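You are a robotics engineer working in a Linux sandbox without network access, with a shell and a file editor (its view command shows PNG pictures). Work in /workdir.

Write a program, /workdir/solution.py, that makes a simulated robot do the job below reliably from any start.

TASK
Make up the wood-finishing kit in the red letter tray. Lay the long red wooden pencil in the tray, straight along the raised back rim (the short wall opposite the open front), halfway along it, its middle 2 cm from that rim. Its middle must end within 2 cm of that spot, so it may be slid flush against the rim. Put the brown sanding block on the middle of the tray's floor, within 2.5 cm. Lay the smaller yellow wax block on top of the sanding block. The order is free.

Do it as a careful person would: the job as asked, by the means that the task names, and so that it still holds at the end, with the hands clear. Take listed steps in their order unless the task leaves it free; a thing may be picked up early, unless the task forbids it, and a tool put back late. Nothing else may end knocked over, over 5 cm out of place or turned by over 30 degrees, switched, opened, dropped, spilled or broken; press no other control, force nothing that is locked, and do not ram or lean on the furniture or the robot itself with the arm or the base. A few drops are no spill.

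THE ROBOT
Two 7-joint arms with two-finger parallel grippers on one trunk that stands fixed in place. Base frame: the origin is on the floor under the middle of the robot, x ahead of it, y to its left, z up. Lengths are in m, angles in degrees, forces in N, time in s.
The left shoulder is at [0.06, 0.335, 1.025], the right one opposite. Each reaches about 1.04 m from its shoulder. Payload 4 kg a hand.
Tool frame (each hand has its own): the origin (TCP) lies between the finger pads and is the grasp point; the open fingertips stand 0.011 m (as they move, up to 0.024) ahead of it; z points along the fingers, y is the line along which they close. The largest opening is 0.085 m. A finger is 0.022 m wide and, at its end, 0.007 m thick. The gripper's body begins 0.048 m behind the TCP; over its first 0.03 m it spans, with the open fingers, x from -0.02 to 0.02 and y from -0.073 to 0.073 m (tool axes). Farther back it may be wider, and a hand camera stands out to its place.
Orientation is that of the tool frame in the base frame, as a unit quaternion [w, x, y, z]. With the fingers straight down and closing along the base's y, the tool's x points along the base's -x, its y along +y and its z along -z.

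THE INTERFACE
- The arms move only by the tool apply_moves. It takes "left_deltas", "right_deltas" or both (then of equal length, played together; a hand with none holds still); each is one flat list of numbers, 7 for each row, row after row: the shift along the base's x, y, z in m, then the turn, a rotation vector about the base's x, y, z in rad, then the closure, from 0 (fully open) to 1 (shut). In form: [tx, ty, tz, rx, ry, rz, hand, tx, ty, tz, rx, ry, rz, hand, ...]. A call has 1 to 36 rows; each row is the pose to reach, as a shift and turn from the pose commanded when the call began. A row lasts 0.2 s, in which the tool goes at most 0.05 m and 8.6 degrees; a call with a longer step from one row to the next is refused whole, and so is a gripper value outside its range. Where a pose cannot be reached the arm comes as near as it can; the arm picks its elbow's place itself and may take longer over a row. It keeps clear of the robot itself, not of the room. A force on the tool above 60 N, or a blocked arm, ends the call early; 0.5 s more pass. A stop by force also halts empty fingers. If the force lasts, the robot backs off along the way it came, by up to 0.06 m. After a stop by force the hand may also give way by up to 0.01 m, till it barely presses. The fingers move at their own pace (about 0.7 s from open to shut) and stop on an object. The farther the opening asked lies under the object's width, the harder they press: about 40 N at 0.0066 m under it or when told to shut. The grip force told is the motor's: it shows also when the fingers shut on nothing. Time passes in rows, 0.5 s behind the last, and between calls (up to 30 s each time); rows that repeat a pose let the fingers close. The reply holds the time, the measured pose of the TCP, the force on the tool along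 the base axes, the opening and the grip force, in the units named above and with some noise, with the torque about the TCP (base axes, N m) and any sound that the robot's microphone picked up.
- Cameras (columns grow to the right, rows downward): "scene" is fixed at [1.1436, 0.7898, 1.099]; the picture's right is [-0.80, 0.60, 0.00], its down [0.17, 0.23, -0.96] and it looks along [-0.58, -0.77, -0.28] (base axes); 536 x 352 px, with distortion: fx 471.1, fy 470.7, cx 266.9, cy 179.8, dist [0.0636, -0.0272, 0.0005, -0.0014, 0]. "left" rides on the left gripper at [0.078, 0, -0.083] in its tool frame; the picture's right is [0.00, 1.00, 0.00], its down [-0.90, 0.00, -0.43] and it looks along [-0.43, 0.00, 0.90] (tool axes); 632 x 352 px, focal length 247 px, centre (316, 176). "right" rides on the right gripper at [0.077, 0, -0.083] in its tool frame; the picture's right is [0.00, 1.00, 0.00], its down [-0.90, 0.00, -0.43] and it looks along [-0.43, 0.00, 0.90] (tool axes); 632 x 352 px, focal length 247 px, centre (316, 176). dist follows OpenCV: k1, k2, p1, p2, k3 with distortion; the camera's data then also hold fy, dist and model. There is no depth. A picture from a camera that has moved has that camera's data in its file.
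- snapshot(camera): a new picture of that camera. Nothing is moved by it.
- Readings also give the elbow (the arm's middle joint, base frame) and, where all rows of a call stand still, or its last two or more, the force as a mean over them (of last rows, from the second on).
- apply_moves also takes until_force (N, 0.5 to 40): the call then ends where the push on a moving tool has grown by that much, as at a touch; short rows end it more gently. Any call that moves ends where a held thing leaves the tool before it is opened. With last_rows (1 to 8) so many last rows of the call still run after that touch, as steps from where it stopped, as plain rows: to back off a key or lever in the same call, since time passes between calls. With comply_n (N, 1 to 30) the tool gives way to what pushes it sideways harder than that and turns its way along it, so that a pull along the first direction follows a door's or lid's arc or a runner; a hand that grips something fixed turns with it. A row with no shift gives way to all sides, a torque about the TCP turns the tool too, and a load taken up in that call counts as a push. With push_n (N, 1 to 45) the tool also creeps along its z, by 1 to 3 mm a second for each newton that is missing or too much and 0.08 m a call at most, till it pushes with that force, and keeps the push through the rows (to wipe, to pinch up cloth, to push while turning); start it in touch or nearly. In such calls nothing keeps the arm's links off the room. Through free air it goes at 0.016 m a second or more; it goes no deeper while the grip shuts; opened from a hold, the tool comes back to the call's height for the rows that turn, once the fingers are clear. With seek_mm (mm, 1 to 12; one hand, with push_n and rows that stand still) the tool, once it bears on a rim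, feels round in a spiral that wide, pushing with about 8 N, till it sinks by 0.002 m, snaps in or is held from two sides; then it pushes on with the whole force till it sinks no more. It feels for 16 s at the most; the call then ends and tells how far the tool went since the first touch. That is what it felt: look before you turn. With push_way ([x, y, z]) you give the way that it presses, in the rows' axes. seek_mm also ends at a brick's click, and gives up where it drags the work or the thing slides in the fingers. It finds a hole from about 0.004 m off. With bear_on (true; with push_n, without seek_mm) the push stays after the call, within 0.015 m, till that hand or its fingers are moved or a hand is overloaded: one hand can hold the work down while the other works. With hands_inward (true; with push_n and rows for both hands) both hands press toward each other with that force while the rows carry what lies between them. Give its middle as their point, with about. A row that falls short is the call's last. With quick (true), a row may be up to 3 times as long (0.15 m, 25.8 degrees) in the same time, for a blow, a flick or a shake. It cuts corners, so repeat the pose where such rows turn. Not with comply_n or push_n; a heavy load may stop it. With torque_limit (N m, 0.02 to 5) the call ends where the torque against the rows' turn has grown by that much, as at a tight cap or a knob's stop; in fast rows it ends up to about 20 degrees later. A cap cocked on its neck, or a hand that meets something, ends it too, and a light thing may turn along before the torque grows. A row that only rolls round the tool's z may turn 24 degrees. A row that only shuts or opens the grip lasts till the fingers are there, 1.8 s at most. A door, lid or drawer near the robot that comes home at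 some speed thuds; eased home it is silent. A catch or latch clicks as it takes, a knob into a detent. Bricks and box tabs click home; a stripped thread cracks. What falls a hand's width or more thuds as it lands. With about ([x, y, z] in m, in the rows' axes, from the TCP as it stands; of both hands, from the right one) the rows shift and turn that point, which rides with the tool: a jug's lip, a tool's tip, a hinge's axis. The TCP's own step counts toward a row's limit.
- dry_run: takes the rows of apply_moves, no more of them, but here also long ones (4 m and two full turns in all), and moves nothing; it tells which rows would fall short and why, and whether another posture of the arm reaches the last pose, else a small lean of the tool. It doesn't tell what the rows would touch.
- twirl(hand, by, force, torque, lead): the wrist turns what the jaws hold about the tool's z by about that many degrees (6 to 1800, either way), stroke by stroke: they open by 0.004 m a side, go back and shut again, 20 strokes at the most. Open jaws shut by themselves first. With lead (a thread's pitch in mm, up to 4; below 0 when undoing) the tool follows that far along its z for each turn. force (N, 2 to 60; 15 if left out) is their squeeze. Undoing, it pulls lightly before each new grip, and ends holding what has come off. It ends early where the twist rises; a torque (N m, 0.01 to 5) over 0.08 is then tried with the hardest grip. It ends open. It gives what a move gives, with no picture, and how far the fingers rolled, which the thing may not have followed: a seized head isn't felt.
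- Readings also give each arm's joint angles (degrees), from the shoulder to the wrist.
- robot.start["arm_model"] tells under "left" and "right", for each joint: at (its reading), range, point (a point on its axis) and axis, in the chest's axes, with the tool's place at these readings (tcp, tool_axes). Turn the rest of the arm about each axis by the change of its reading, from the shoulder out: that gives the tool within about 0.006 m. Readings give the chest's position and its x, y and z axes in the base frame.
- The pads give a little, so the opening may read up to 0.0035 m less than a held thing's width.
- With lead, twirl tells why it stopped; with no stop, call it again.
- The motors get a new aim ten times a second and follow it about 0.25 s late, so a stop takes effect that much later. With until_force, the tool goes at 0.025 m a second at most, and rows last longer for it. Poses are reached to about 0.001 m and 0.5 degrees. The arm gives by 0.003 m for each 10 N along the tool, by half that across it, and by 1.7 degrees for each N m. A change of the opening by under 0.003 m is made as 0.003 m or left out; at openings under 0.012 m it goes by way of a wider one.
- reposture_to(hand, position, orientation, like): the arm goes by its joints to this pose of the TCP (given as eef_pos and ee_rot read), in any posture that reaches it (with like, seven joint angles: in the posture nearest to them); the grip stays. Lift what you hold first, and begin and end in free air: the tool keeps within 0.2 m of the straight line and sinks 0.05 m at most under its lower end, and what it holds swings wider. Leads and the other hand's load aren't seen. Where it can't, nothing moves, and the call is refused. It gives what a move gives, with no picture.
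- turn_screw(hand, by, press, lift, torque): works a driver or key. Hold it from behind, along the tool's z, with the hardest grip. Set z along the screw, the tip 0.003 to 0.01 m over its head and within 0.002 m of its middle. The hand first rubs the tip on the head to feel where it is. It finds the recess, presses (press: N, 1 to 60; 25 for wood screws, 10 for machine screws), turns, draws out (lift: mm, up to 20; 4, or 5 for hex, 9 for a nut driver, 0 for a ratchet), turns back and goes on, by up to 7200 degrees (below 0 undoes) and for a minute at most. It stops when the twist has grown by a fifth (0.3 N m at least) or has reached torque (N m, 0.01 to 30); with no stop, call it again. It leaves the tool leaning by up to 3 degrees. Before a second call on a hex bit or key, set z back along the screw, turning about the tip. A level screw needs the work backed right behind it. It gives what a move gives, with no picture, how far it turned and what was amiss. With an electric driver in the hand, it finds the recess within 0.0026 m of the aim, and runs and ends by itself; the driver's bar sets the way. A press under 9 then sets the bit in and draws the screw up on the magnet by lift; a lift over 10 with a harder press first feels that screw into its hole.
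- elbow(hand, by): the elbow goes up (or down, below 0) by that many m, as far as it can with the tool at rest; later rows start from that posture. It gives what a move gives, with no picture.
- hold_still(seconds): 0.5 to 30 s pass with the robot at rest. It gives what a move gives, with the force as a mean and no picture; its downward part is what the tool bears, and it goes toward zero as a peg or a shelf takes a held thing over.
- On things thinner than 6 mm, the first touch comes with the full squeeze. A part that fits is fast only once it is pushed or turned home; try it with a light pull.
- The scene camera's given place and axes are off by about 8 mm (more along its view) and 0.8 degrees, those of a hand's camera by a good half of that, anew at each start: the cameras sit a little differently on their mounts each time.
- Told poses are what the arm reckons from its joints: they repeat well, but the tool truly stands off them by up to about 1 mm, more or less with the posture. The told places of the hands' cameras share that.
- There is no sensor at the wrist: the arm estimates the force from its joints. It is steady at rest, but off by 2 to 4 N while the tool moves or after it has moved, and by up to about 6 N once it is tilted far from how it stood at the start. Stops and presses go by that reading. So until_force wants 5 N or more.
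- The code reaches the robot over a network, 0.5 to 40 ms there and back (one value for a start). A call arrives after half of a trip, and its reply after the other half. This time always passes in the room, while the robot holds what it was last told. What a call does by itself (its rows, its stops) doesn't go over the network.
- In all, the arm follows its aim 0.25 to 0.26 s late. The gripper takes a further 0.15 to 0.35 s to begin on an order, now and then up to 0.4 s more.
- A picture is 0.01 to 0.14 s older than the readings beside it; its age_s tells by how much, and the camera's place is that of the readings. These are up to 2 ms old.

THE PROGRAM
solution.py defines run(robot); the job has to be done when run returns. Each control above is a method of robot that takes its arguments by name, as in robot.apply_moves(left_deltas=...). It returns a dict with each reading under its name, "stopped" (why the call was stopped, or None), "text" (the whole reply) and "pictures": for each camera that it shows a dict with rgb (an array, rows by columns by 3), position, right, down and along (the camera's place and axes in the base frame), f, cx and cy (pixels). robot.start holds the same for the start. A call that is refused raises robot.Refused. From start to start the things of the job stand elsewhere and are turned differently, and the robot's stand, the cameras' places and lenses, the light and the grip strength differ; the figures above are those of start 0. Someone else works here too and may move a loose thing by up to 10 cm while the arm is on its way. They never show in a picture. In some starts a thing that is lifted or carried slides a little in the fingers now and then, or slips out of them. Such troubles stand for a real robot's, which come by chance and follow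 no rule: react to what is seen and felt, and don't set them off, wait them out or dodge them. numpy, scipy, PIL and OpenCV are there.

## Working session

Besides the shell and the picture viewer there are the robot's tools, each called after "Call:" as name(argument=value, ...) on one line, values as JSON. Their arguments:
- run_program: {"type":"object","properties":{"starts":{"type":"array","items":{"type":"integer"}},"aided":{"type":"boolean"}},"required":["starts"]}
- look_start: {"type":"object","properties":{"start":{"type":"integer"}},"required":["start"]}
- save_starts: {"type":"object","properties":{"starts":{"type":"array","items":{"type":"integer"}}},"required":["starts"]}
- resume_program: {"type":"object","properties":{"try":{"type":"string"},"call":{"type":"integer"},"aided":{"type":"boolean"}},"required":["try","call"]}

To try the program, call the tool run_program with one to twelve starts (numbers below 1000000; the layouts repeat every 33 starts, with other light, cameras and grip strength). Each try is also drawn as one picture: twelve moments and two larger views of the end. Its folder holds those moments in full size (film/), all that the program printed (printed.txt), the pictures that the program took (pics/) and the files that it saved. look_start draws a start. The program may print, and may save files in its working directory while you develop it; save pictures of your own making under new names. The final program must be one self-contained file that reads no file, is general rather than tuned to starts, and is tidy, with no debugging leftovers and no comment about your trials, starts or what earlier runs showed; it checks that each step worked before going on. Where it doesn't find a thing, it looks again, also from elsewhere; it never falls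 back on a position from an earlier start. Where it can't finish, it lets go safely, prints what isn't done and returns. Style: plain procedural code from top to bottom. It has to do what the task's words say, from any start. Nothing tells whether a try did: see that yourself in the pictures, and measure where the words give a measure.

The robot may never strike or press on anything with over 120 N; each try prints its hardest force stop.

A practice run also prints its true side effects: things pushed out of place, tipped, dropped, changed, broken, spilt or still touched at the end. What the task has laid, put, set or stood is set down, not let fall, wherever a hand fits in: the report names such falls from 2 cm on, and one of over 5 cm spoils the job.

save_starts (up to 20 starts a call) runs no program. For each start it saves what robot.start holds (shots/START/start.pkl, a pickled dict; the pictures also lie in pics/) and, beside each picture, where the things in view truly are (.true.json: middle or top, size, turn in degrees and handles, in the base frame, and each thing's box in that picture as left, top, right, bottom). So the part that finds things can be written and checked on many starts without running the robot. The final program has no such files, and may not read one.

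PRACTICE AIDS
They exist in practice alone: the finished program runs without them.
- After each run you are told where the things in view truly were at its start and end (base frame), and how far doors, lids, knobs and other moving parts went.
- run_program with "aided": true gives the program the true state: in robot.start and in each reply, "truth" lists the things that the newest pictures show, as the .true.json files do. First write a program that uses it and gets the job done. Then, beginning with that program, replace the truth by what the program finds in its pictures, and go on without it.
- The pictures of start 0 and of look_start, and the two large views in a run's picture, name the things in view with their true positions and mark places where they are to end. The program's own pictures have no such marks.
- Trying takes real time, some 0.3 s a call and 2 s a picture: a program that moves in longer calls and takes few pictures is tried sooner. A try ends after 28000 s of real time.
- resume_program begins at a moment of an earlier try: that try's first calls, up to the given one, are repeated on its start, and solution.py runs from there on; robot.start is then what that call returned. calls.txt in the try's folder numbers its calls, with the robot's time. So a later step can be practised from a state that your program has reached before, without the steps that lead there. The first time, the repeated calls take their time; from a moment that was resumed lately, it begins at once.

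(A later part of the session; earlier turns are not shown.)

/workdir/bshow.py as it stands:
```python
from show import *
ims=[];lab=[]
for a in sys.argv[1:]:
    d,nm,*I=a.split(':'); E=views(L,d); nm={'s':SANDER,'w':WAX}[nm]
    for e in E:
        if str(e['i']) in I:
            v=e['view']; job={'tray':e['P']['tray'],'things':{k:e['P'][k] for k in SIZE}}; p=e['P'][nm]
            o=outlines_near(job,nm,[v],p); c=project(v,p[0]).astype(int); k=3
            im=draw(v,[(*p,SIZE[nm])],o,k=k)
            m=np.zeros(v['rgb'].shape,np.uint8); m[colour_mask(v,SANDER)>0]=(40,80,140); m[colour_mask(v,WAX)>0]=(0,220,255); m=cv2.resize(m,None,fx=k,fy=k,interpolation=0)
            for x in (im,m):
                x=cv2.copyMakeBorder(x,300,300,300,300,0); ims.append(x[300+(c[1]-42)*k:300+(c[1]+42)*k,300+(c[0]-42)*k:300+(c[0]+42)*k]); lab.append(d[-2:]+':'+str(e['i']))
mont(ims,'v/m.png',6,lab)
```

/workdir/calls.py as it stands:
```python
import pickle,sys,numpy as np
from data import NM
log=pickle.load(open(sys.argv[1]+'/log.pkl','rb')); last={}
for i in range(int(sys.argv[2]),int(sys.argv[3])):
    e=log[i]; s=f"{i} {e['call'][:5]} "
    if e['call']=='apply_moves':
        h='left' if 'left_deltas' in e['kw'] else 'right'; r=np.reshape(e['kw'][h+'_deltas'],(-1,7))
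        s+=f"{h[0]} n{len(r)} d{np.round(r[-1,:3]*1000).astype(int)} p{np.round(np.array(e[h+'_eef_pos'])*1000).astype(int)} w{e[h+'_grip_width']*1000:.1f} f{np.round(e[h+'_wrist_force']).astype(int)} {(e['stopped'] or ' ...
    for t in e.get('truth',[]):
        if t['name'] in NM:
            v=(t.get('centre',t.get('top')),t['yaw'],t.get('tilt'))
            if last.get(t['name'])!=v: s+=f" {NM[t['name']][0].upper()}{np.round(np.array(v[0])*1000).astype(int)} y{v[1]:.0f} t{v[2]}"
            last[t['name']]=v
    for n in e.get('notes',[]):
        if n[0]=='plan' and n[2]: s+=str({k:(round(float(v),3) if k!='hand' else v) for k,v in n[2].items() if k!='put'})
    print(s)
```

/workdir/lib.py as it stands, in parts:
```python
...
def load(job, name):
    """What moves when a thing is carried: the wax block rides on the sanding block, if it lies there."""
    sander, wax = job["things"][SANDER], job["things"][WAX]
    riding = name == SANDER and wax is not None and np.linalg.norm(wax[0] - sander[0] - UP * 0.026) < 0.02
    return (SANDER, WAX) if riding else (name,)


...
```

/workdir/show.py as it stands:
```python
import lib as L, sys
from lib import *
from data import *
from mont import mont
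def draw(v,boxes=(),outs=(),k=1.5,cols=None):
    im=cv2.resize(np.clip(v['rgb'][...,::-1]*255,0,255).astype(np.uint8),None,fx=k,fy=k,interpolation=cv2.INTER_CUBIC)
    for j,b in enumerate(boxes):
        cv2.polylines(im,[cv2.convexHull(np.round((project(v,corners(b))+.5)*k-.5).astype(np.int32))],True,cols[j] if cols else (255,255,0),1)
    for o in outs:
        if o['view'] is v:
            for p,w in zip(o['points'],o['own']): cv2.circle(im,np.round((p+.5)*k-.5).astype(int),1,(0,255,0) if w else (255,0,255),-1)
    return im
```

```bash
cd /workdir; python3 tr.py runs/010_* | grep -v "TEST DROP\|slipped\|set down\|kit is"
```

```text
runs/010_start42
  28 survey(20)  P@[-95  48  38] y-93 t105
  28 plan None
  28 slide [-0.001 -0.025] ('l', 'press', 0)
  34 pencil: can't be grasped where it lies; slid it
  43 plan None
  43 slide [-0.002 -0.03 ] ('l', 'press', 0)
  43 slide [0.002 0.03 ] ('l', 'press', 0)
  49 pencil: can't be grasped where it lies; slid it
  58 survey(50)  P@[-94  56  39] y-94 t109 T@[709  39 740] y-2 t0
  58 plan None
  58 slide [-0.003 -0.035] ('l', 'press', 0)
  64 pencil: can't be grasped where it lies; slid it
  73 plan None
  73 slide [ 0.02  -0.002] ('l', 'press', 0)
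  73 slide [-0.02   0.002] ('l', 'press', 0)
  79 pencil: can't be grasped where it lies; slid it
  88 survey(80)  P@[-110   56   39] y-91 t90
  88 plan None
  88 slide [ 0.02  -0.001] ('l', 'press', 0)
  94 pencil: can't be grasped where it lies; slid it
  103 survey(95)  P@[-95  54  38] y-95 t72
  103 slide [ 0.02  -0.002] ('l', 'press', 0)
  103 slide [-0.02   0.002] ('l', 'press', 0)
  109 pencil: can't be grasped where it lies; slid it
  118 survey(110)  P@[-82  53  38] y-99 t81
  118 plan None
  118 slide [ 0.02  -0.003] ('l', 'press', 0)
  124 pencil: can't be grasped where it lies; slid it
  133 survey(125)  P@[-68  50  37] y-104 t70
  133 plan None
  133 slide [-0.006 -0.024] ('l', 'press', 0)
  139 pencil: can't be grasped where it lies; slid it
  148 survey(140)  P@[-67  40   8] y-107 t54
  168 survey(160)  P@[-58  25   8] y-101 t94
  184 survey(182)  P@[148  -9   8] y-92 t90
  201 survey(193)  S@[ -37 -205   15] y-135 t0
  218 survey(210)  S@[ -36 -199   15] y-137 t0
  231 survey(229)  S@[ 1 -1 19] y179 t0
  248 survey(240)  W@[-40 105  29] y-12 t90
  248 plan None
  248 slide [0.022 0.103] ('l', 'press', 12)
  254 wax block: can't be grasped where it lies; slid it
  263 survey(255)  P@[125 -81   8] y-121 t90 S@[-1 -1 19] y149 t0 W@[ 14 101  29] y-32 t90 T@[669 136 740] y-31 t0
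  263 plan None
  263 slide [-0.011 -0.017] ('l', 'press', 0)
  269 wax block: can't be grasped where it lies; slid it
  278 survey(270)  W@[-1 77 15] y-33 t180
  295 survey(287)  W@[-1 22 45] y-31 t180
  308 survey(306)  W@[ 1 -3 45] y-31 t180
  => OK P 5 0 S 1 W 2
runs/010_start43
  => FAIL P 400 0 S 249 W 658
runs/010_start45
  28 survey(20)  P@[-116  195   38] y-91 t54
  28 plan None
  28 slide [ 0.02 -0.  ] ('l', 'press', 0)
  34 pencil: can't be grasped where it lies; slid it
  43 survey(35)  P@[-108  197   38] y-88 t154
  43 plan None
  43 slide [0.02 0.  ] ('l', 'press', 0)
  49 pencil: can't be grasped where it lies; slid it
  58 survey(50)  P@[-96 217   4] y-90 t162
  78 survey(70)  P@[-11   1   8] y-89 t180
  94 survey(92)  P@[145  -2   8] y-90 t144
  94 plan r s180 p12 o0 r0 t4 w85 c7.3
  111 survey(103)  S@[ -31 -200   15] y-129 t0
  128 survey(120)  S@[ -13 -216   15] y-130 t0
  141 survey(139)  S@[-2 -1 19] y179 t0
  158 survey(150)  W@[ 34 157  11] y171 t0
  162 wax block: it no longer lies where it was seen
  188 survey(180)  W@[ 40 155  11] y-179 t0 !w err[-3 -1 12] a0 t38 m2.4
  200 wax block: its way is barred
  209 survey(201)  !w err[-5 -1 13] a1 t34 m2.2
  220 wax block: its way is barred
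  229 survey(221)  W@[ 41 157  11] y179 t0
  229 plan l s270 p6 o-10 r4 t4 w85 c7.7
  233 wax block: it no longer lies where it was seen
  242 plan l s90 p12 o-10 r4 t4 w85 c7.7
  255 survey(253)  W@[-1 -9 45] y179 t0
  => OK P 4 0 S 2 W 7
runs/010_start46
  28 survey(20)  P@[-48  53  39] y-90 t42
  28 plan None
  28 slide [-0.     0.025] ('l', 'press', 0)
  34 pencil: can't be grasped where it lies; slid it
  43 survey(35)  P@[-48  62  41] y-90 t55 !p err[  1   6 -21] a2 t8 m1.9 T@[660 -12 740] y-1 t0
  43 plan None
  43 slide [-0.001 -0.045] ('l', 'press', 0)
  47 pencil: can't be grasped where it lies; could not slide it
  56 survey(48)  !p err[  3   8 -33] a2 t0 m1.8
  76 survey(68)  P@[ 1 28  8] y-85 t180
  92 survey(90)  P@[146  -2   8] y-90 t144
  109 survey(101)  S@[ -85 -195   31] y170 t90
  109 plan None
  109 slide [-0.004 -0.02 ] ('r', 'press', 0)
  115 sanding block: can't be grasped where it lies; slid it
  124 survey(116)  S@[ -89 -212   15] y169 t180
  141 survey(133)  S@[-27 -65  19] y175 t180
  141 plan l s0 p12 o0 r-8 t4 w85 c6.7
  154 survey(152)  S@[ 0 -3 19] y180 t180
  171 survey(163)  W@[-86 192  11] y6 t180
  188 survey(180)  W@[-12  18  45] y0 t180
  201 survey(199)  W@[-1 -3 45] y-1 t180
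  => OK P 3 1 S 3 W 1
runs/010_start47
  28 survey(20)  P@[-111   54   39] y-86 t150
  28 plan None
  28 slide [ 0.005 -0.07 ] ('l', 'press', 0)
  34 pencil: can't be grasped where it lies; slid it
  43 plan None
  43 slide [ 0.005 -0.07 ] ('l', 'press', 0)
  43 slide [0.02  0.001] ('l', 'press', 0)
  49 pencil: can't be grasped where it lies; slid it
  58 survey(50)  P@[-95  53  39] y-89 t153
  58 plan None
  58 slide [0.025 0.   ] ('r', 'press', 0)
  64 pencil: can't be grasped where it lies; slid it
  73 survey(65)  P@[-80  52  38] y-93 t154
  73 plan None
  73 slide [ 0.02  -0.001] ('r', 'press', 0)
  79 pencil: can't be grasped where it lies; slid it
  88 survey(80)  P@[-68  50  38] y-97 t158
  88 plan None
  88 slide [-0.003 -0.03 ] ('r', 'press', 0)
  94 pencil: can't be grasped where it lies; slid it
  103 plan None
  103 slide [-0.004 -0.03 ] ('r', 'press', 0)
  103 slide [-0.02   0.002] ('r', 'press', 0)
  109 pencil: can't be grasped where it lies; slid it
  118 survey(110)  P@[-84  50  38] y-94 t157
  118 plan None
  118 slide [-0.001 -0.03 ] ('l', 'press', 0)
  118 slide [-0.02   0.001] ('l', 'press', 0)
  124 pencil: can't be grasped where it lies; slid it
  133 survey(125)  P@[-101   49   38] y-90 t146
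  133 plan None
  133 slide [-0.   -0.03] ('l', 'press', 0)
  139 pencil: can't be grasped where it lies; slid it
  148 plan None
  148 slide [-0.   -0.03] ('l', 'press', 0)
  148 slide [ 0.02 -0.  ] ('l', 'press', 0)
  154 pencil: can't be grasped where it lies; slid it
  163 survey(155)  P@[-87  47  38] y-93 t152
  163 plan None
  163 slide [-0.001 -0.025] ('l', 'press', 0)
  163 slide [0.001 0.02 ] ('l', 'press', 0)
  169 pencil: can't be grasped where it lies; slid it
  178 survey(170)  P@[-87  54  39] y-94 t155 T@[709 -65 740] y-1 t0
  178 plan None
  178 slide [ 0.02  -0.001] ('r', 'press', 0)
  184 pencil: can't be grasped where it lies; slid it
  193 survey(185)  P@[-75  51  38] y-99 t157
  193 plan None
  193 slide [-0.005 -0.03 ] ('l', 'press', 0)
  193 slide [ 0.02  -0.003] ('r', 'press', 0)
  199 pencil: can't be grasped where it lies; slid it
  208 survey(200)  P@[-61  38   8] y-106 t180 T@[712 -64 740] y-1 t0
  228 survey(220)  P@[133  -1   8] y-91 t126
  232 sanding block: it no longer lies where it was seen
  241 survey(233)  S@[ -31 -246   15] y-92 t0
  258 survey(250)  S@[-55 -55  35] y163 t90
  258 plan None
  258 slide [0.009 0.029] ('r', 'press', 0)
  264 sanding block: can't be grasped where it lies; slid it
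  273 survey(265)  S@[-55 -49  19] y162 t180
  290 survey(282)  S@[-28   0  19] y179 t180
  303 survey(301)  S@[-1 -2 19] y179 t180
  320 survey(312)  W@[ 0 75 15] y11 t0
  320 plan r s270 p12 o0 r-4 t4 w85 c6.3
  337 survey(329)  W@[ 4 76 15] y11 t0
  337 plan r s270 p18 o0 r-4 t4 w85 c6.5
  350 survey(348)  W@[-2 -2 45] y-1 t0
  350 Not in place: pencil
  => OK P 16 0 S 2 W 1
runs/010_start48
  28 survey(20)  P@[-82  31   8] y-91 t94
  48 survey(40)  P@[-45  -3   8] y-90 t94
  64 survey(62)  P@[151  -1   8] y-90 t54
  81 survey(73)  S@[-32 -73  19] y-160 t0
  81 plan l s180 p18 o14 r-12 t4 w74 c12.2
  98 survey(90)  S@[ -6 -30  19] y147 t0
  111 survey(109)  S@[ 1 -2 19] y-180 t0
  128 survey(120)  W@[  0 171  11] y-159 t0
  128 plan l s90 p30 o-10 r4 t4 w85 c9.1
  145 survey(137)  W@[ 6 91 15] y-178 t0
  145 plan r s270 p42 o0 r-4 t4 w85 c11.4
  158 survey(156)  W@[ 3 -2 45] y180 t0
  => OK P 2 0 S 2 W 1
runs/010_start49
  28 survey(20)  P@[-97  49  38] y-89 t74
  28 plan None
  28 slide [ 0.001 -0.03 ] ('l', 'press', 0)
  34 pencil: can't be grasped where it lies; slid it
  43 plan None
  43 slide [ 0.    -0.025] ('l', 'press', 0)
  43 slide [-0.    0.02] ('l', 'press', 0)
  49 pencil: can't be grasped where it lies; slid it
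  58 survey(50)  P@[-97  54  39] y-91 t54 T@[709 -15 740] y-1 t0
  58 plan None
  58 slide [-0.001 -0.05 ] ('l', 'press', 0)
  64 pencil: can't be grasped where it lies; slid it
  73 plan None
  73 slide [ 0.02 -0.  ] ('l', 'press', 0)
  73 slide [-0.02  0.  ] ('l', 'press', 0)
  79 pencil: can't be grasped where it lies; slid it
  88 survey(80)  P@[-113   53   39] y-87 t47
  88 plan None
  88 slide [0.02  0.001] ('l', 'press', 0)
  94 pencil: can't be grasped where it lies; slid it
  103 survey(95)  P@[-100   37    8] y-91 t18
  123 survey(115)  P@[-45   0   8] y-90 t54
  139 survey(137)  P@[146  -2   8] y-91 t18
  143 sanding block: it no longer lies where it was seen
  152 survey(144)  S@[ -78 -242   15] y-90 t0
  169 survey(161)  S@[ -39 -203   15] y-108 t0
  186 survey(178)  S@[ -6 -35  19] y-168 t0
  199 survey(197)  S@[ 0 -1 19] y179 t0
  216 survey(208)  W@[-26  77  15] y147 t0
  216 plan r s90 p18 o0 r0 t4 w85 c7.3
  233 survey(225)  W@[ 4 57 15] y-178 t0
  246 survey(244)  W@[-1 -5 45] y178 t0
  => OK P 3 0 S 4 W 1
runs/010_start50
  28 survey(20)  P@[-18  35   8] y-86 t180
  28 plan l s180 p15 o0 r4 t0 w32 c6.9
  31 pencil: the way down to it is barred
  40 plan l s180 p15 o0 r4 t0 w32 c6.9
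  43 pencil: the way down to it is barred
  52 slide [-0.04  -0.003] ('l', 'sweep', 42)
  52 slide [-0.005  0.08 ] ('l', 'press', 12)
  52 slide [ 0.004 -0.06 ] ('r', 'press', 12)
  58 pencil: can't be grasped where it lies; slid it
  67 survey(59)  P@[-8 16  8] y-86 t162 T@[762 -29 740] y0 t0
  67 plan r s0 p10 o-30 r-4 t0 w32 c7.7
  87 survey(79)  P@[139   1   8] y-89 t144
  87 plan None
  87 slide [0.012 0.   ] ('r', 'sweep', 42)
  93 pencil: can't be grasped where it lies; slid it
  102 survey(94)  P@[142   0   8] y-89 t180
  119 survey(111)  S@[ -24 -182   31] y176 t90
  119 plan None
  119 slide [-0.002 -0.025] ('r', 'press', 0)
  125 sanding block: can't be grasped where it lies; slid it
  134 survey(126)  S@[ -27 -198   15] y178 t180
  151 survey(143)  S@[ -31 -179   15] y172 t180
  151 plan r s0 p12 o0 r12 t4 w74 c11.2
  164 survey(162)  S@[ 0 -1 19] y-180 t180
  181 survey(173)  W@[-13  95  29] y5 t90
  181 plan None
  181 slide [ 0.002 -0.02 ] ('l', 'press', 36)
  187 wax block: can't be grasped where it lies; slid it
  196 survey(188)  W@[-11  76  15] y6 t180
  196 plan r s270 p36 o10 r-4 t4 w85 c11.8
  213 survey(205)  W@[-3 92 15] y1 t0
  213 plan r s270 p36 o0 r-4 t4 w85 c9.6
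  226 survey(224)  W@[ 0 -2 45] y0 t0
  => OK P 7 0 S 1 W 1
```

```bash
cd /workdir && python3 calls.py runs/010_start43 0 3; python3 - <<'E'
import pickle
log=pickle.load(open('/workdir/runs/010_start43/log.pkl','rb'))
print(log[0]['left_eef_pos'],log[0]['right_eef_pos'],log[0]['left_joint angles'])
for e in log[1:]: print(e['text'][:700])
log=pickle.load(open('/workdir/runs/010_start50/log.pkl','rb'))
for i in (28,29,30): print(log[i]['left_joint angles'],log[i]['left_elbow'],[l for l in log[i]['text'].split('\n') if not l.startswith(('left_','right_','chest','time','truth'))])
E
python3 calls.py runs/010_start50 28 32;  python3 bshow.py runs/010_start45:w:181:182:184:187:191:232
```

```text
0 start  P[674 385 744] y-90 t0 T[710  30 744] y-90 tNone S[ 623 -203  755] y-90 t0 W[743 444 751] y77 t0
1 apply l n26 d[ 71 -87  27] p[ 521  353 1050] w85.1 f[-1  0 -1] 
[0.495, 0.3844, 1.0409] [0.4567, -0.054, 0.9874] [22.5, 21.1, 43.1, 86.3, -14.6, 78.3, -158.3]
time: 4.9
left_eef_pos: [0.5209, 0.3532, 1.0505]
left_ee_rot: [0.092, -0.505, 0.857, -0.053]
left_wrist_force: [-1.1, 0.1, -0.8]
left_torque: [-0.12, -0.28, 0.0]
left_grip_width: 0.0851
left_finger_force: 0.2
left_joint angles: [39.3, 66.1, 127.7, 93.8, -71.6, 117.5, -175.5]
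left_elbow: [0.3689, 0.0968, 1.191]
left hand out of reach, approached as far as the arm can: row 11 (row 11: joint 6, 7 at its end (1 is at the shoulder); short by 0.005 m and 6.0 degrees)
right_eef_pos: [0.4567, -0.054, 0.9874]
right_ee_rot: [0.001, 0.0, 1.0, 0.0]
right_wrist_force: [0.0, -0.8, 0.2]
right_torque: [0.09, -0.02, 0.03]
right_grip_width: 0.0851
right_finger_force: 0.1
right_joint angles: [21.1, 28.2, -21.5
[141.6, -52.3, 76.0, 98.0, 82.6, 82.0, -67.2] [0.324, 0.5269, 1.2871] ["right joints allow a turn about the tool's z of: [220.0, -230.0]"]
[175.4, -70.5, 93.1, 50.5, 72.0, 84.3, 25.5] [0.4541, 0.349, 1.1711] ['left hand out of reach, approached as far as the arm can: row 14 (row 14: joint 1 at its end (1 is at the shoulder); short by 0.014 m and 4.0 degrees)', "left joints allow a turn about the tool's z of: [150.0, -200.0]"]
[175.4, -72.6, 90.1, 50.7, 75.4, 85.1, 25.4] [0.459, 0.3512, 1.1572] ['left hand out of reach, approached as far as the arm can: row 3 (row 3: joint 1 at its end (1 is at the shoulder); short by 0.006 m and 1.0 degrees)', "left joints allow a turn about the tool's z of: [150.0, -200.0]"]
28 apply r n8 d[ -50 -210   60] p[ 621 -281 1070] w85.2 f[ 0 -1  0]  P[742  15 748] y-86 t180 T[760 -20 744] y-90 tNone S[ 634 -314  755] y-90 t0 W[689 408 751] y14 t0{'spin': 180.0, 'pitch': 15.0, 'offset': 0.0, 'roll': 4.0, 'tip height': 0.001, 'width': 0.007, 'cost': 4.516, 'hand': 'left', 'opening': 0.032, 'tilt': 40.0}
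29 apply l n18 d[ 116 -218 -215] p[718  58 934] w31.6 f[0 0 1] 
30 apply l n30 d[  20  -38 -142] p[720  58 924] w31.6 f[0 0 1] 
31 apply l n4 d[-5  6 34] p[714  64 959] w31.6 f[-1  0  0] Traceback (most recent call last):
  File "/workdir/calls.py", line 5, in <module>
    e=log[i]; s=f"{i} {e['call'][:5]} "
      ~~~^^^
IndexError: list index out of range
```

View /workdir/v/m.png

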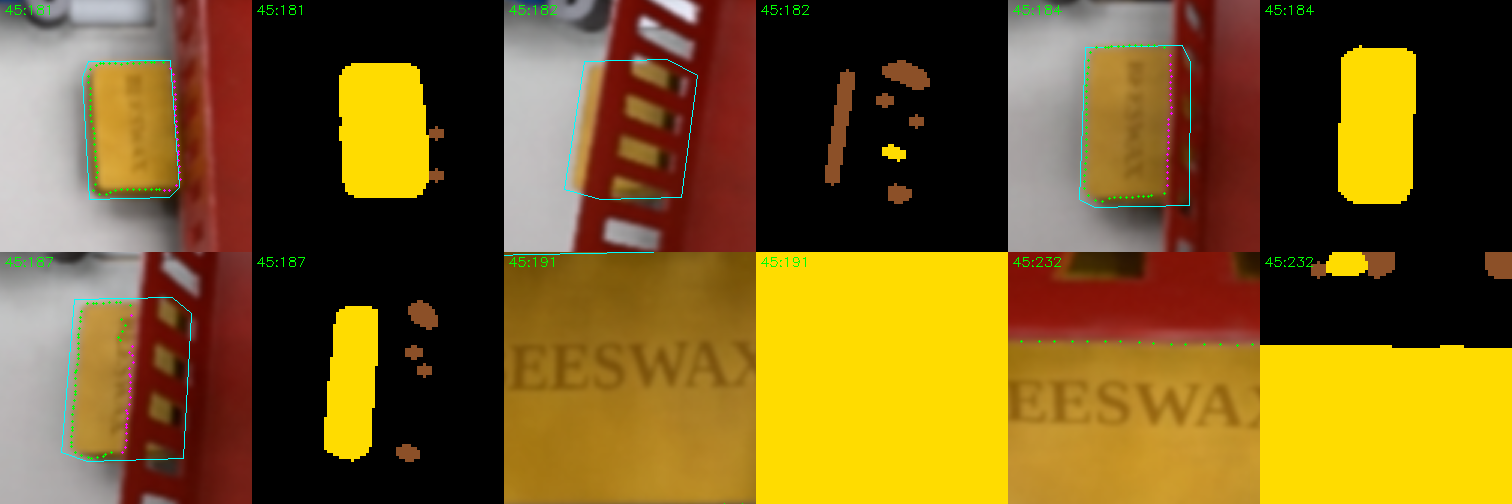

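```bash
cd /workdir && python3 - <<'E'
import pickle,glob,numpy as np
log=pickle.load(open('/workdir/runs/010_start50/log.pkl','rb'))
m=log[0]['arm_model']['left']
print(m)
for d in ('runs/010_start50','runs/008_start35'):
    log=pickle.load(open(d+'/log.pkl','rb'))
    for i,e in enumerate(log[:30]):
        if i==0 or 'left_deltas' in e['kw']: print(i,np.round(e['left_eef_pos'],2),np.round(e['left_joint angles']).astype(int),np.round(e['left_elbow'],2))
for i in range(40):
    s=pickle.load(open(f'shots/{i}/start.pkl','rb'))
    if s['left_joint angles'][6]<100 or s['right_joint angles'][6]<100 or i<3: print(i,s['left_joint angles'],s['right_joint angles'])
import collections
C=collections.Counter()
import re
for d in sorted(glob.glob('runs/0[01][089]_*')):
    log=pickle.load(open(d+'/log.pkl','rb'))
    for i,e in enumerate(log):
        for l in e['text'].split('\n'):
            if 'out of reach' in l: C[(d[5:],l[0],re.sub(r'row \d+','',l[l.index('(')+1:].split(';')[0])[:28])]+=1
print(C)
E
```

```text
{'at': [136.01, -43.99, 79.2, 85.62, 43.99, 100.61, 129.2], 'range': [[-175.0, 175.0], [-126.0, 126.0], [-175.0, 175.0], [2.0, 145.0], [-175.0, 175.0], [-117.0, 117.0], [-175.0, 175.0]], 'point': [[0.06, 0.33, -0.1284], [0.0637, 0.3261, 0.0], [0.1733, 0.423, 0.1514], [0.2744, 0.5222, 0.3071], [0.3999, 0.3613, 0.3499], [0.4656, 0.2806, 0.3695], [0.4656, 0.2804, 0.202]], 'axis': [[0.0, 0.0, -1.0], [0.6945, -0.7195, 0.0], [0.4997, 0.4824, 0.7194], [0.6386, 0.3559, -0.6823], [0.6217, -0.7612, 0.1848], [0.7745, 0.6326, 0.0004], [0.0007, -0.0003, -1.0]], 'slides': [False, False, False, False, False, False, False], 'tcp': [0.4657, 0.2804, 0.06], 'tool_axes': [[-1.0, -0.0008, -0.0007], [-0.0008, 1.0, -0.0003], [0.0007, -0.0003, -1.0]]}
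0 [0.47 0.28 1.08] [136 -44  79  86  44 101 129] [0.27 0.52 1.33]
1 [0.61 0.24 1.07] [150 -18 126  97  35  45 -24] [0.18 0.38 1.42]
2 [0.62 0.24 1.07] [153 -18 131  98  36  41 -38] [0.18 0.37 1.43]
9 [0.74 0.25 0.85] [161 -72 114  43  47  83  71] [0.44 0.44 1.16]
10 [0.74 0.26 0.79] [160 -76 116  47  48  76  71] [0.45 0.45 1.13]
12 [0.74 0.26 0.77] [160 -78 116  46  48  75  72] [0.45 0.45 1.12]
13 [0.74 0.26 0.77] [160 -78 116  46  48  75  72] [0.45 0.45 1.12]
14 [0.74 0.26 0.77] [161 -78 116  46  48  75  72] [0.45 0.45 1.11]
15 [0.74 0.26 0.77] [161 -78 116  46  48  75  72] [0.45 0.45 1.12]
16 [0.74 0.26 0.77] [160 -78 116  46  48  75  72] [0.45 0.45 1.11]
17 [0.74 0.07 0.85] [171 -60 127  80  68  36  31] [0.42 0.37 1.24]
18 [0.74 0.07 0.85] [171 -60 127  80  68  36  31] [0.42 0.37 1.24]
19 [0.72 0.07 0.88] [168 -56 125  82  66  38  32] [0.4  0.39 1.26]
20 [0.62 0.24 1.07] [154 -18 132  98  36  40 -38] [0.18 0.37 1.43]
23 [0.67 0.04 1.01] [175 -58  94  80  92  82 -77] [0.41 0.35 1.25]
25 [0.62 0.24 1.07] [141 -52  76  98  83  82 -67] [0.32 0.53 1.29]
29 [0.72 0.06 0.93] [175 -70  93  50  72  84  26] [0.45 0.35 1.17]
0 [0.49 0.23 1.01] [-15  25 -42  88  17  74 151] [0.23 0.38 1.41]
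1 [0.61 0.24 1.07] [10 14 -4 95 13 39 -9] [0.16 0.32 1.43]
2 [0.62 0.24 1.07] [ 13  14  -1  96  13  36 -22] [0.16 0.31 1.43]
9 [0.64 0.39 0.85] [-24  51 -26  69  11  64  92] [0.36 0.46 1.29]
10 [0.64 0.39 0.79] [-23  56 -25  72  13  56  91] [0.38 0.47 1.26]
12 [0.64 0.39 0.77] [-23  57 -25  73  13  55  91] [0.38 0.47 1.25]
13 [0.64 0.39 0.76] [-23  58 -25  73  14  54  91] [0.39 0.47 1.25]
14 [0.64 0.39 0.77] [-23  58 -25  73  13  54  91] [0.38 0.47 1.25]
15 [0.64 0.39 0.77] [-23  58 -25  73  13  54  91] [0.38 0.47 1.25]
16 [ 0.89 -0.    0.78] [ 20  78 -13  28  21  39  63] [0.45 0.2  1.12]
17 [ 0.89 -0.    0.78] [ 20  78 -12  28  22  39  62] [0.45 0.19 1.11]
18 [ 0.89 -0.    0.77] [ 20  79 -12  27  22  38  62] [0.45 0.19 1.1 ]
19 [ 0.89 -0.    0.77] [ 20  79 -12  28  22  38  62] [0.45 0.19 1.11]
20 [0.87 0.   0.85] [ 20  69 -13  36  22  41  61] [0.43 0.2  1.18]
21 [0.62 0.24 1.07] [ 23  14  13  97   6  36 -15] [0.15 0.3  1.43]
0 [3.5, 11.0, -21.4, 87.8, 4.0, 82.0, 154.9] [-12.4, 32.9, -48.6, 85.3, 25.1, 73.2, 141.1]
1 [-8.5, 23.2, -31.4, 86.6, 12.4, 73.7, 155.9] [-8.6, 18.0, -44.3, 87.0, 12.7, 80.1, 143.5]
2 [-19.0, 24.4, -42.2, 92.3, 17.2, 70.0, 153.4] [-22.9, 19.0, -60.0, 89.4, 16.5, 81.1, 141.7]
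8 [42.3, 28.0, 66.0, 88.5, -25.8, 80.3, -154.3] [-0.5, 30.6, -36.7, 74.8, 18.0, 80.3, 144.8]
12 [27.2, 26.9, 46.7, 89.4, -20.2, 72.4, -157.3] [-12.4, 32.4, -49.6, 83.0, 24.9, 76.0, 141.3]
18 [26.5, 32.7, 51.4, 83.3, -25.7, 76.3, -153.5] [-7.3, 18.7, -43.6, 87.7, 13.1, 78.8, 142.7]
22 [29.1, 26.6, 50.4, 87.2, -20.8, 76.0, -156.5] [-14.0, 30.9, -51.3, 80.1, 24.0, 80.3, 142.7]
33 [39.8, 31.0, 66.7, 88.5, -28.9, 79.5, -150.7] [15.7, 21.6, -23.4, 75.6, 8.5, 84.5, 141.5]
Counter({('010_start50', 'l', ': joint 1 at its end (1 is a'): 16, ('008_start44', 'l', ': joint 4 at its end (1 is a'): 1, ('010_start43', 'l', ': joint 6, 7 at its end (1 i'): 1})
```

Call:
save_starts(starts=[60,61,62,63,64,65,66,67,68,69,70,71,72,73,74,75,76,77,78,79])

```text
shots/60: start.pkl, pics/000_scene.true.json, pics/000_right.true.json, pics/000_left.true.json
shots/61: start.pkl, pics/000_scene.true.json, pics/000_right.true.json, pics/000_left.true.json
shots/62: start.pkl, pics/000_scene.true.json, pics/000_right.true.json, pics/000_left.true.json
shots/63: start.pkl, pics/000_scene.true.json, pics/000_right.true.json, pics/000_left.true.json
shots/64: start.pkl, pics/000_scene.true.json, pics/000_right.true.json, pics/000_left.true.json
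shots/65: start.pkl, pics/000_scene.true.json, pics/000_right.true.json, pics/000_left.true.json
shots/66: start.pkl, pics/000_scene.true.json, pics/000_right.true.json, pics/000_left.true.json
shots/67: start.pkl, pics/000_scene.true.json, pics/000_right.true.json, pics/000_left.true.json
shots/68: start.pkl, pics/000_scene.true.json, pics/000_right.true.json, pics/000_left.true.json
shots/69: start.pkl, pics/000_scene.true.json, pics/000_right.true.json, pics/000_left.true.json
shots/70: start.pkl, pics/000_scene.true.json, pics/000_right.true.json, pics/000_left.true.json
shots/71: start.pkl, pics/000_scene.true.json, pics/000_right.true.json, pics/000_left.true.json
shots/72: start.pkl, pics/000_scene.true.json, pics/000_right.true.json, pics/000_left.true.json
shots/73: start.pkl, pics/000_scene.true.json, pics/000_right.true.json, pics/000_left.true.json
shots/74: start.pkl, pics/000_scene.true.json, pics/000_right.true.json, pics/000_left.true.json
shots/75: start.pkl, pics/000_scene.true.json, pics/000_right.true.json, pics/000_left.true.json
shots/76: start.pkl, pics/000_scene.true.json, pics/000_right.true.json, pics/000_left.true.json
shots/77: start.pkl, pics/000_scene.true.json, pics/000_right.true.json, pics/000_left.true.json
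shots/78: start.pkl, pics/000_scene.true.json, pics/000_right.true.json, pics/000_left.true.json
shots/79: start.pkl, pics/000_scene.true.json, pics/000_right.true.json, pics/000_left.true.json
```

Call:
save_starts(starts=[80,81,82,83,84,85,86,87,88,89,90,91,92,93,94,95,96,97,98,99])

```text
shots/80: start.pkl, pics/000_scene.true.json, pics/000_right.true.json, pics/000_left.true.json
shots/81: start.pkl, pics/000_scene.true.json, pics/000_right.true.json, pics/000_left.true.json
shots/82: start.pkl, pics/000_scene.true.json, pics/000_right.true.json, pics/000_left.true.json
shots/83: start.pkl, pics/000_scene.true.json, pics/000_right.true.json, pics/000_left.true.json
shots/84: start.pkl, pics/000_scene.true.json, pics/000_right.true.json, pics/000_left.true.json
shots/85: start.pkl, pics/000_scene.true.json, pics/000_right.true.json, pics/000_left.true.json
shots/86: start.pkl, pics/000_scene.true.json, pics/000_right.true.json, pics/000_left.true.json
shots/87: start.pkl, pics/000_scene.true.json, pics/000_right.true.json, pics/000_left.true.json
shots/88: start.pkl, pics/000_scene.true.json, pics/000_right.true.json, pics/000_left.true.json
shots/89: start.pkl, pics/000_scene.true.json, pics/000_right.true.json, pics/000_left.true.json
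shots/90: start.pkl, pics/000_scene.true.json, pics/000_right.true.json, pics/000_left.true.json
shots/91: start.pkl, pics/000_scene.true.json, pics/000_right.true.json, pics/000_left.true.json
shots/92: start.pkl, pics/000_scene.true.json, pics/000_right.true.json, pics/000_left.true.json
shots/93: start.pkl, pics/000_scene.true.json, pics/000_right.true.json, pics/000_left.true.json
shots/94: start.pkl, pics/000_scene.true.json, pics/000_right.true.json, pics/000_left.true.json
shots/95: start.pkl, pics/000_scene.true.json, pics/000_right.true.json, pics/000_left.true.json
shots/96: start.pkl, pics/000_scene.true.json, pics/000_right.true.json, pics/000_left.true.json
shots/97: start.pkl, pics/000_scene.true.json, pics/000_right.true.json, pics/000_left.true.json
shots/98: start.pkl, pics/000_scene.true.json, pics/000_right.true.json, pics/000_left.true.json
shots/99: start.pkl, pics/000_scene.true.json, pics/000_right.true.json, pics/000_left.true.json
```

```bash
cd /workdir && python3 - <<'E'
import pickle,glob,numpy as np
P=[]
for i in [*range(40),*range(60,100)]:
    s=pickle.load(open(f'shots/{i}/start.pkl','rb')); P.append([*s['left_eef_pos'],*s['right_eef_pos'],*s['chest position']])
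    for h in ('left','right'):
        q=s[h+'_joint angles']
        if i>=40 and q[6]<100 or q[1]<0 or abs(q[4])>60 or q[5]<0: print(i,h,np.round(q).astype(int),s[h+'_eef_pos'])
        p=s['pictures'][h]
        if 'dist' in p or p['f']!=246.7: print(i,h,p['f'],p.get('dist'))
print(np.min(P,0),np.max(P,0))
log=pickle.load(open('runs/008_start35/log.pkl','rb')); print(log[5]['right_joint angles'])
E
```

```text
26 left [132 -45  79  91  44  97 129] [0.4571, 0.2938, 1.0592]
68 left [140 -45  82  86  45  99 128] [0.4752, 0.2634, 1.0686]
75 left [121 -42  73  93  41  98 134] [0.4251, 0.3398, 1.0816]
76 left [134 -45  80  91  45  97 128] [0.4616, 0.2874, 1.0566]
78 left [  35   30   62   89  -27   77 -151] [0.51, 0.3583, 1.0052]
84 left [  28   27   48   85  -20   77 -159] [0.5227, 0.3463, 1.0164]
90 left [  20   33   44   81  -23   75 -155] [0.5606, 0.3782, 0.9825]
[ 4.0320e-01  1.5720e-01  9.8250e-01  4.1790e-01 -2.5660e-01  9.8310e-01
 -3.0000e-04 -2.0000e-04  1.0246e+00] [ 5.6060e-01  3.7820e-01  1.0897e+00  5.3640e-01 -5.8800e-02  1.0905e+00
  3.0000e-04  3.0000e-04  1.0250e+00]
[5.0, 13.1, -2.1, 97.7, 7.4, 34.6, -11.5]
```

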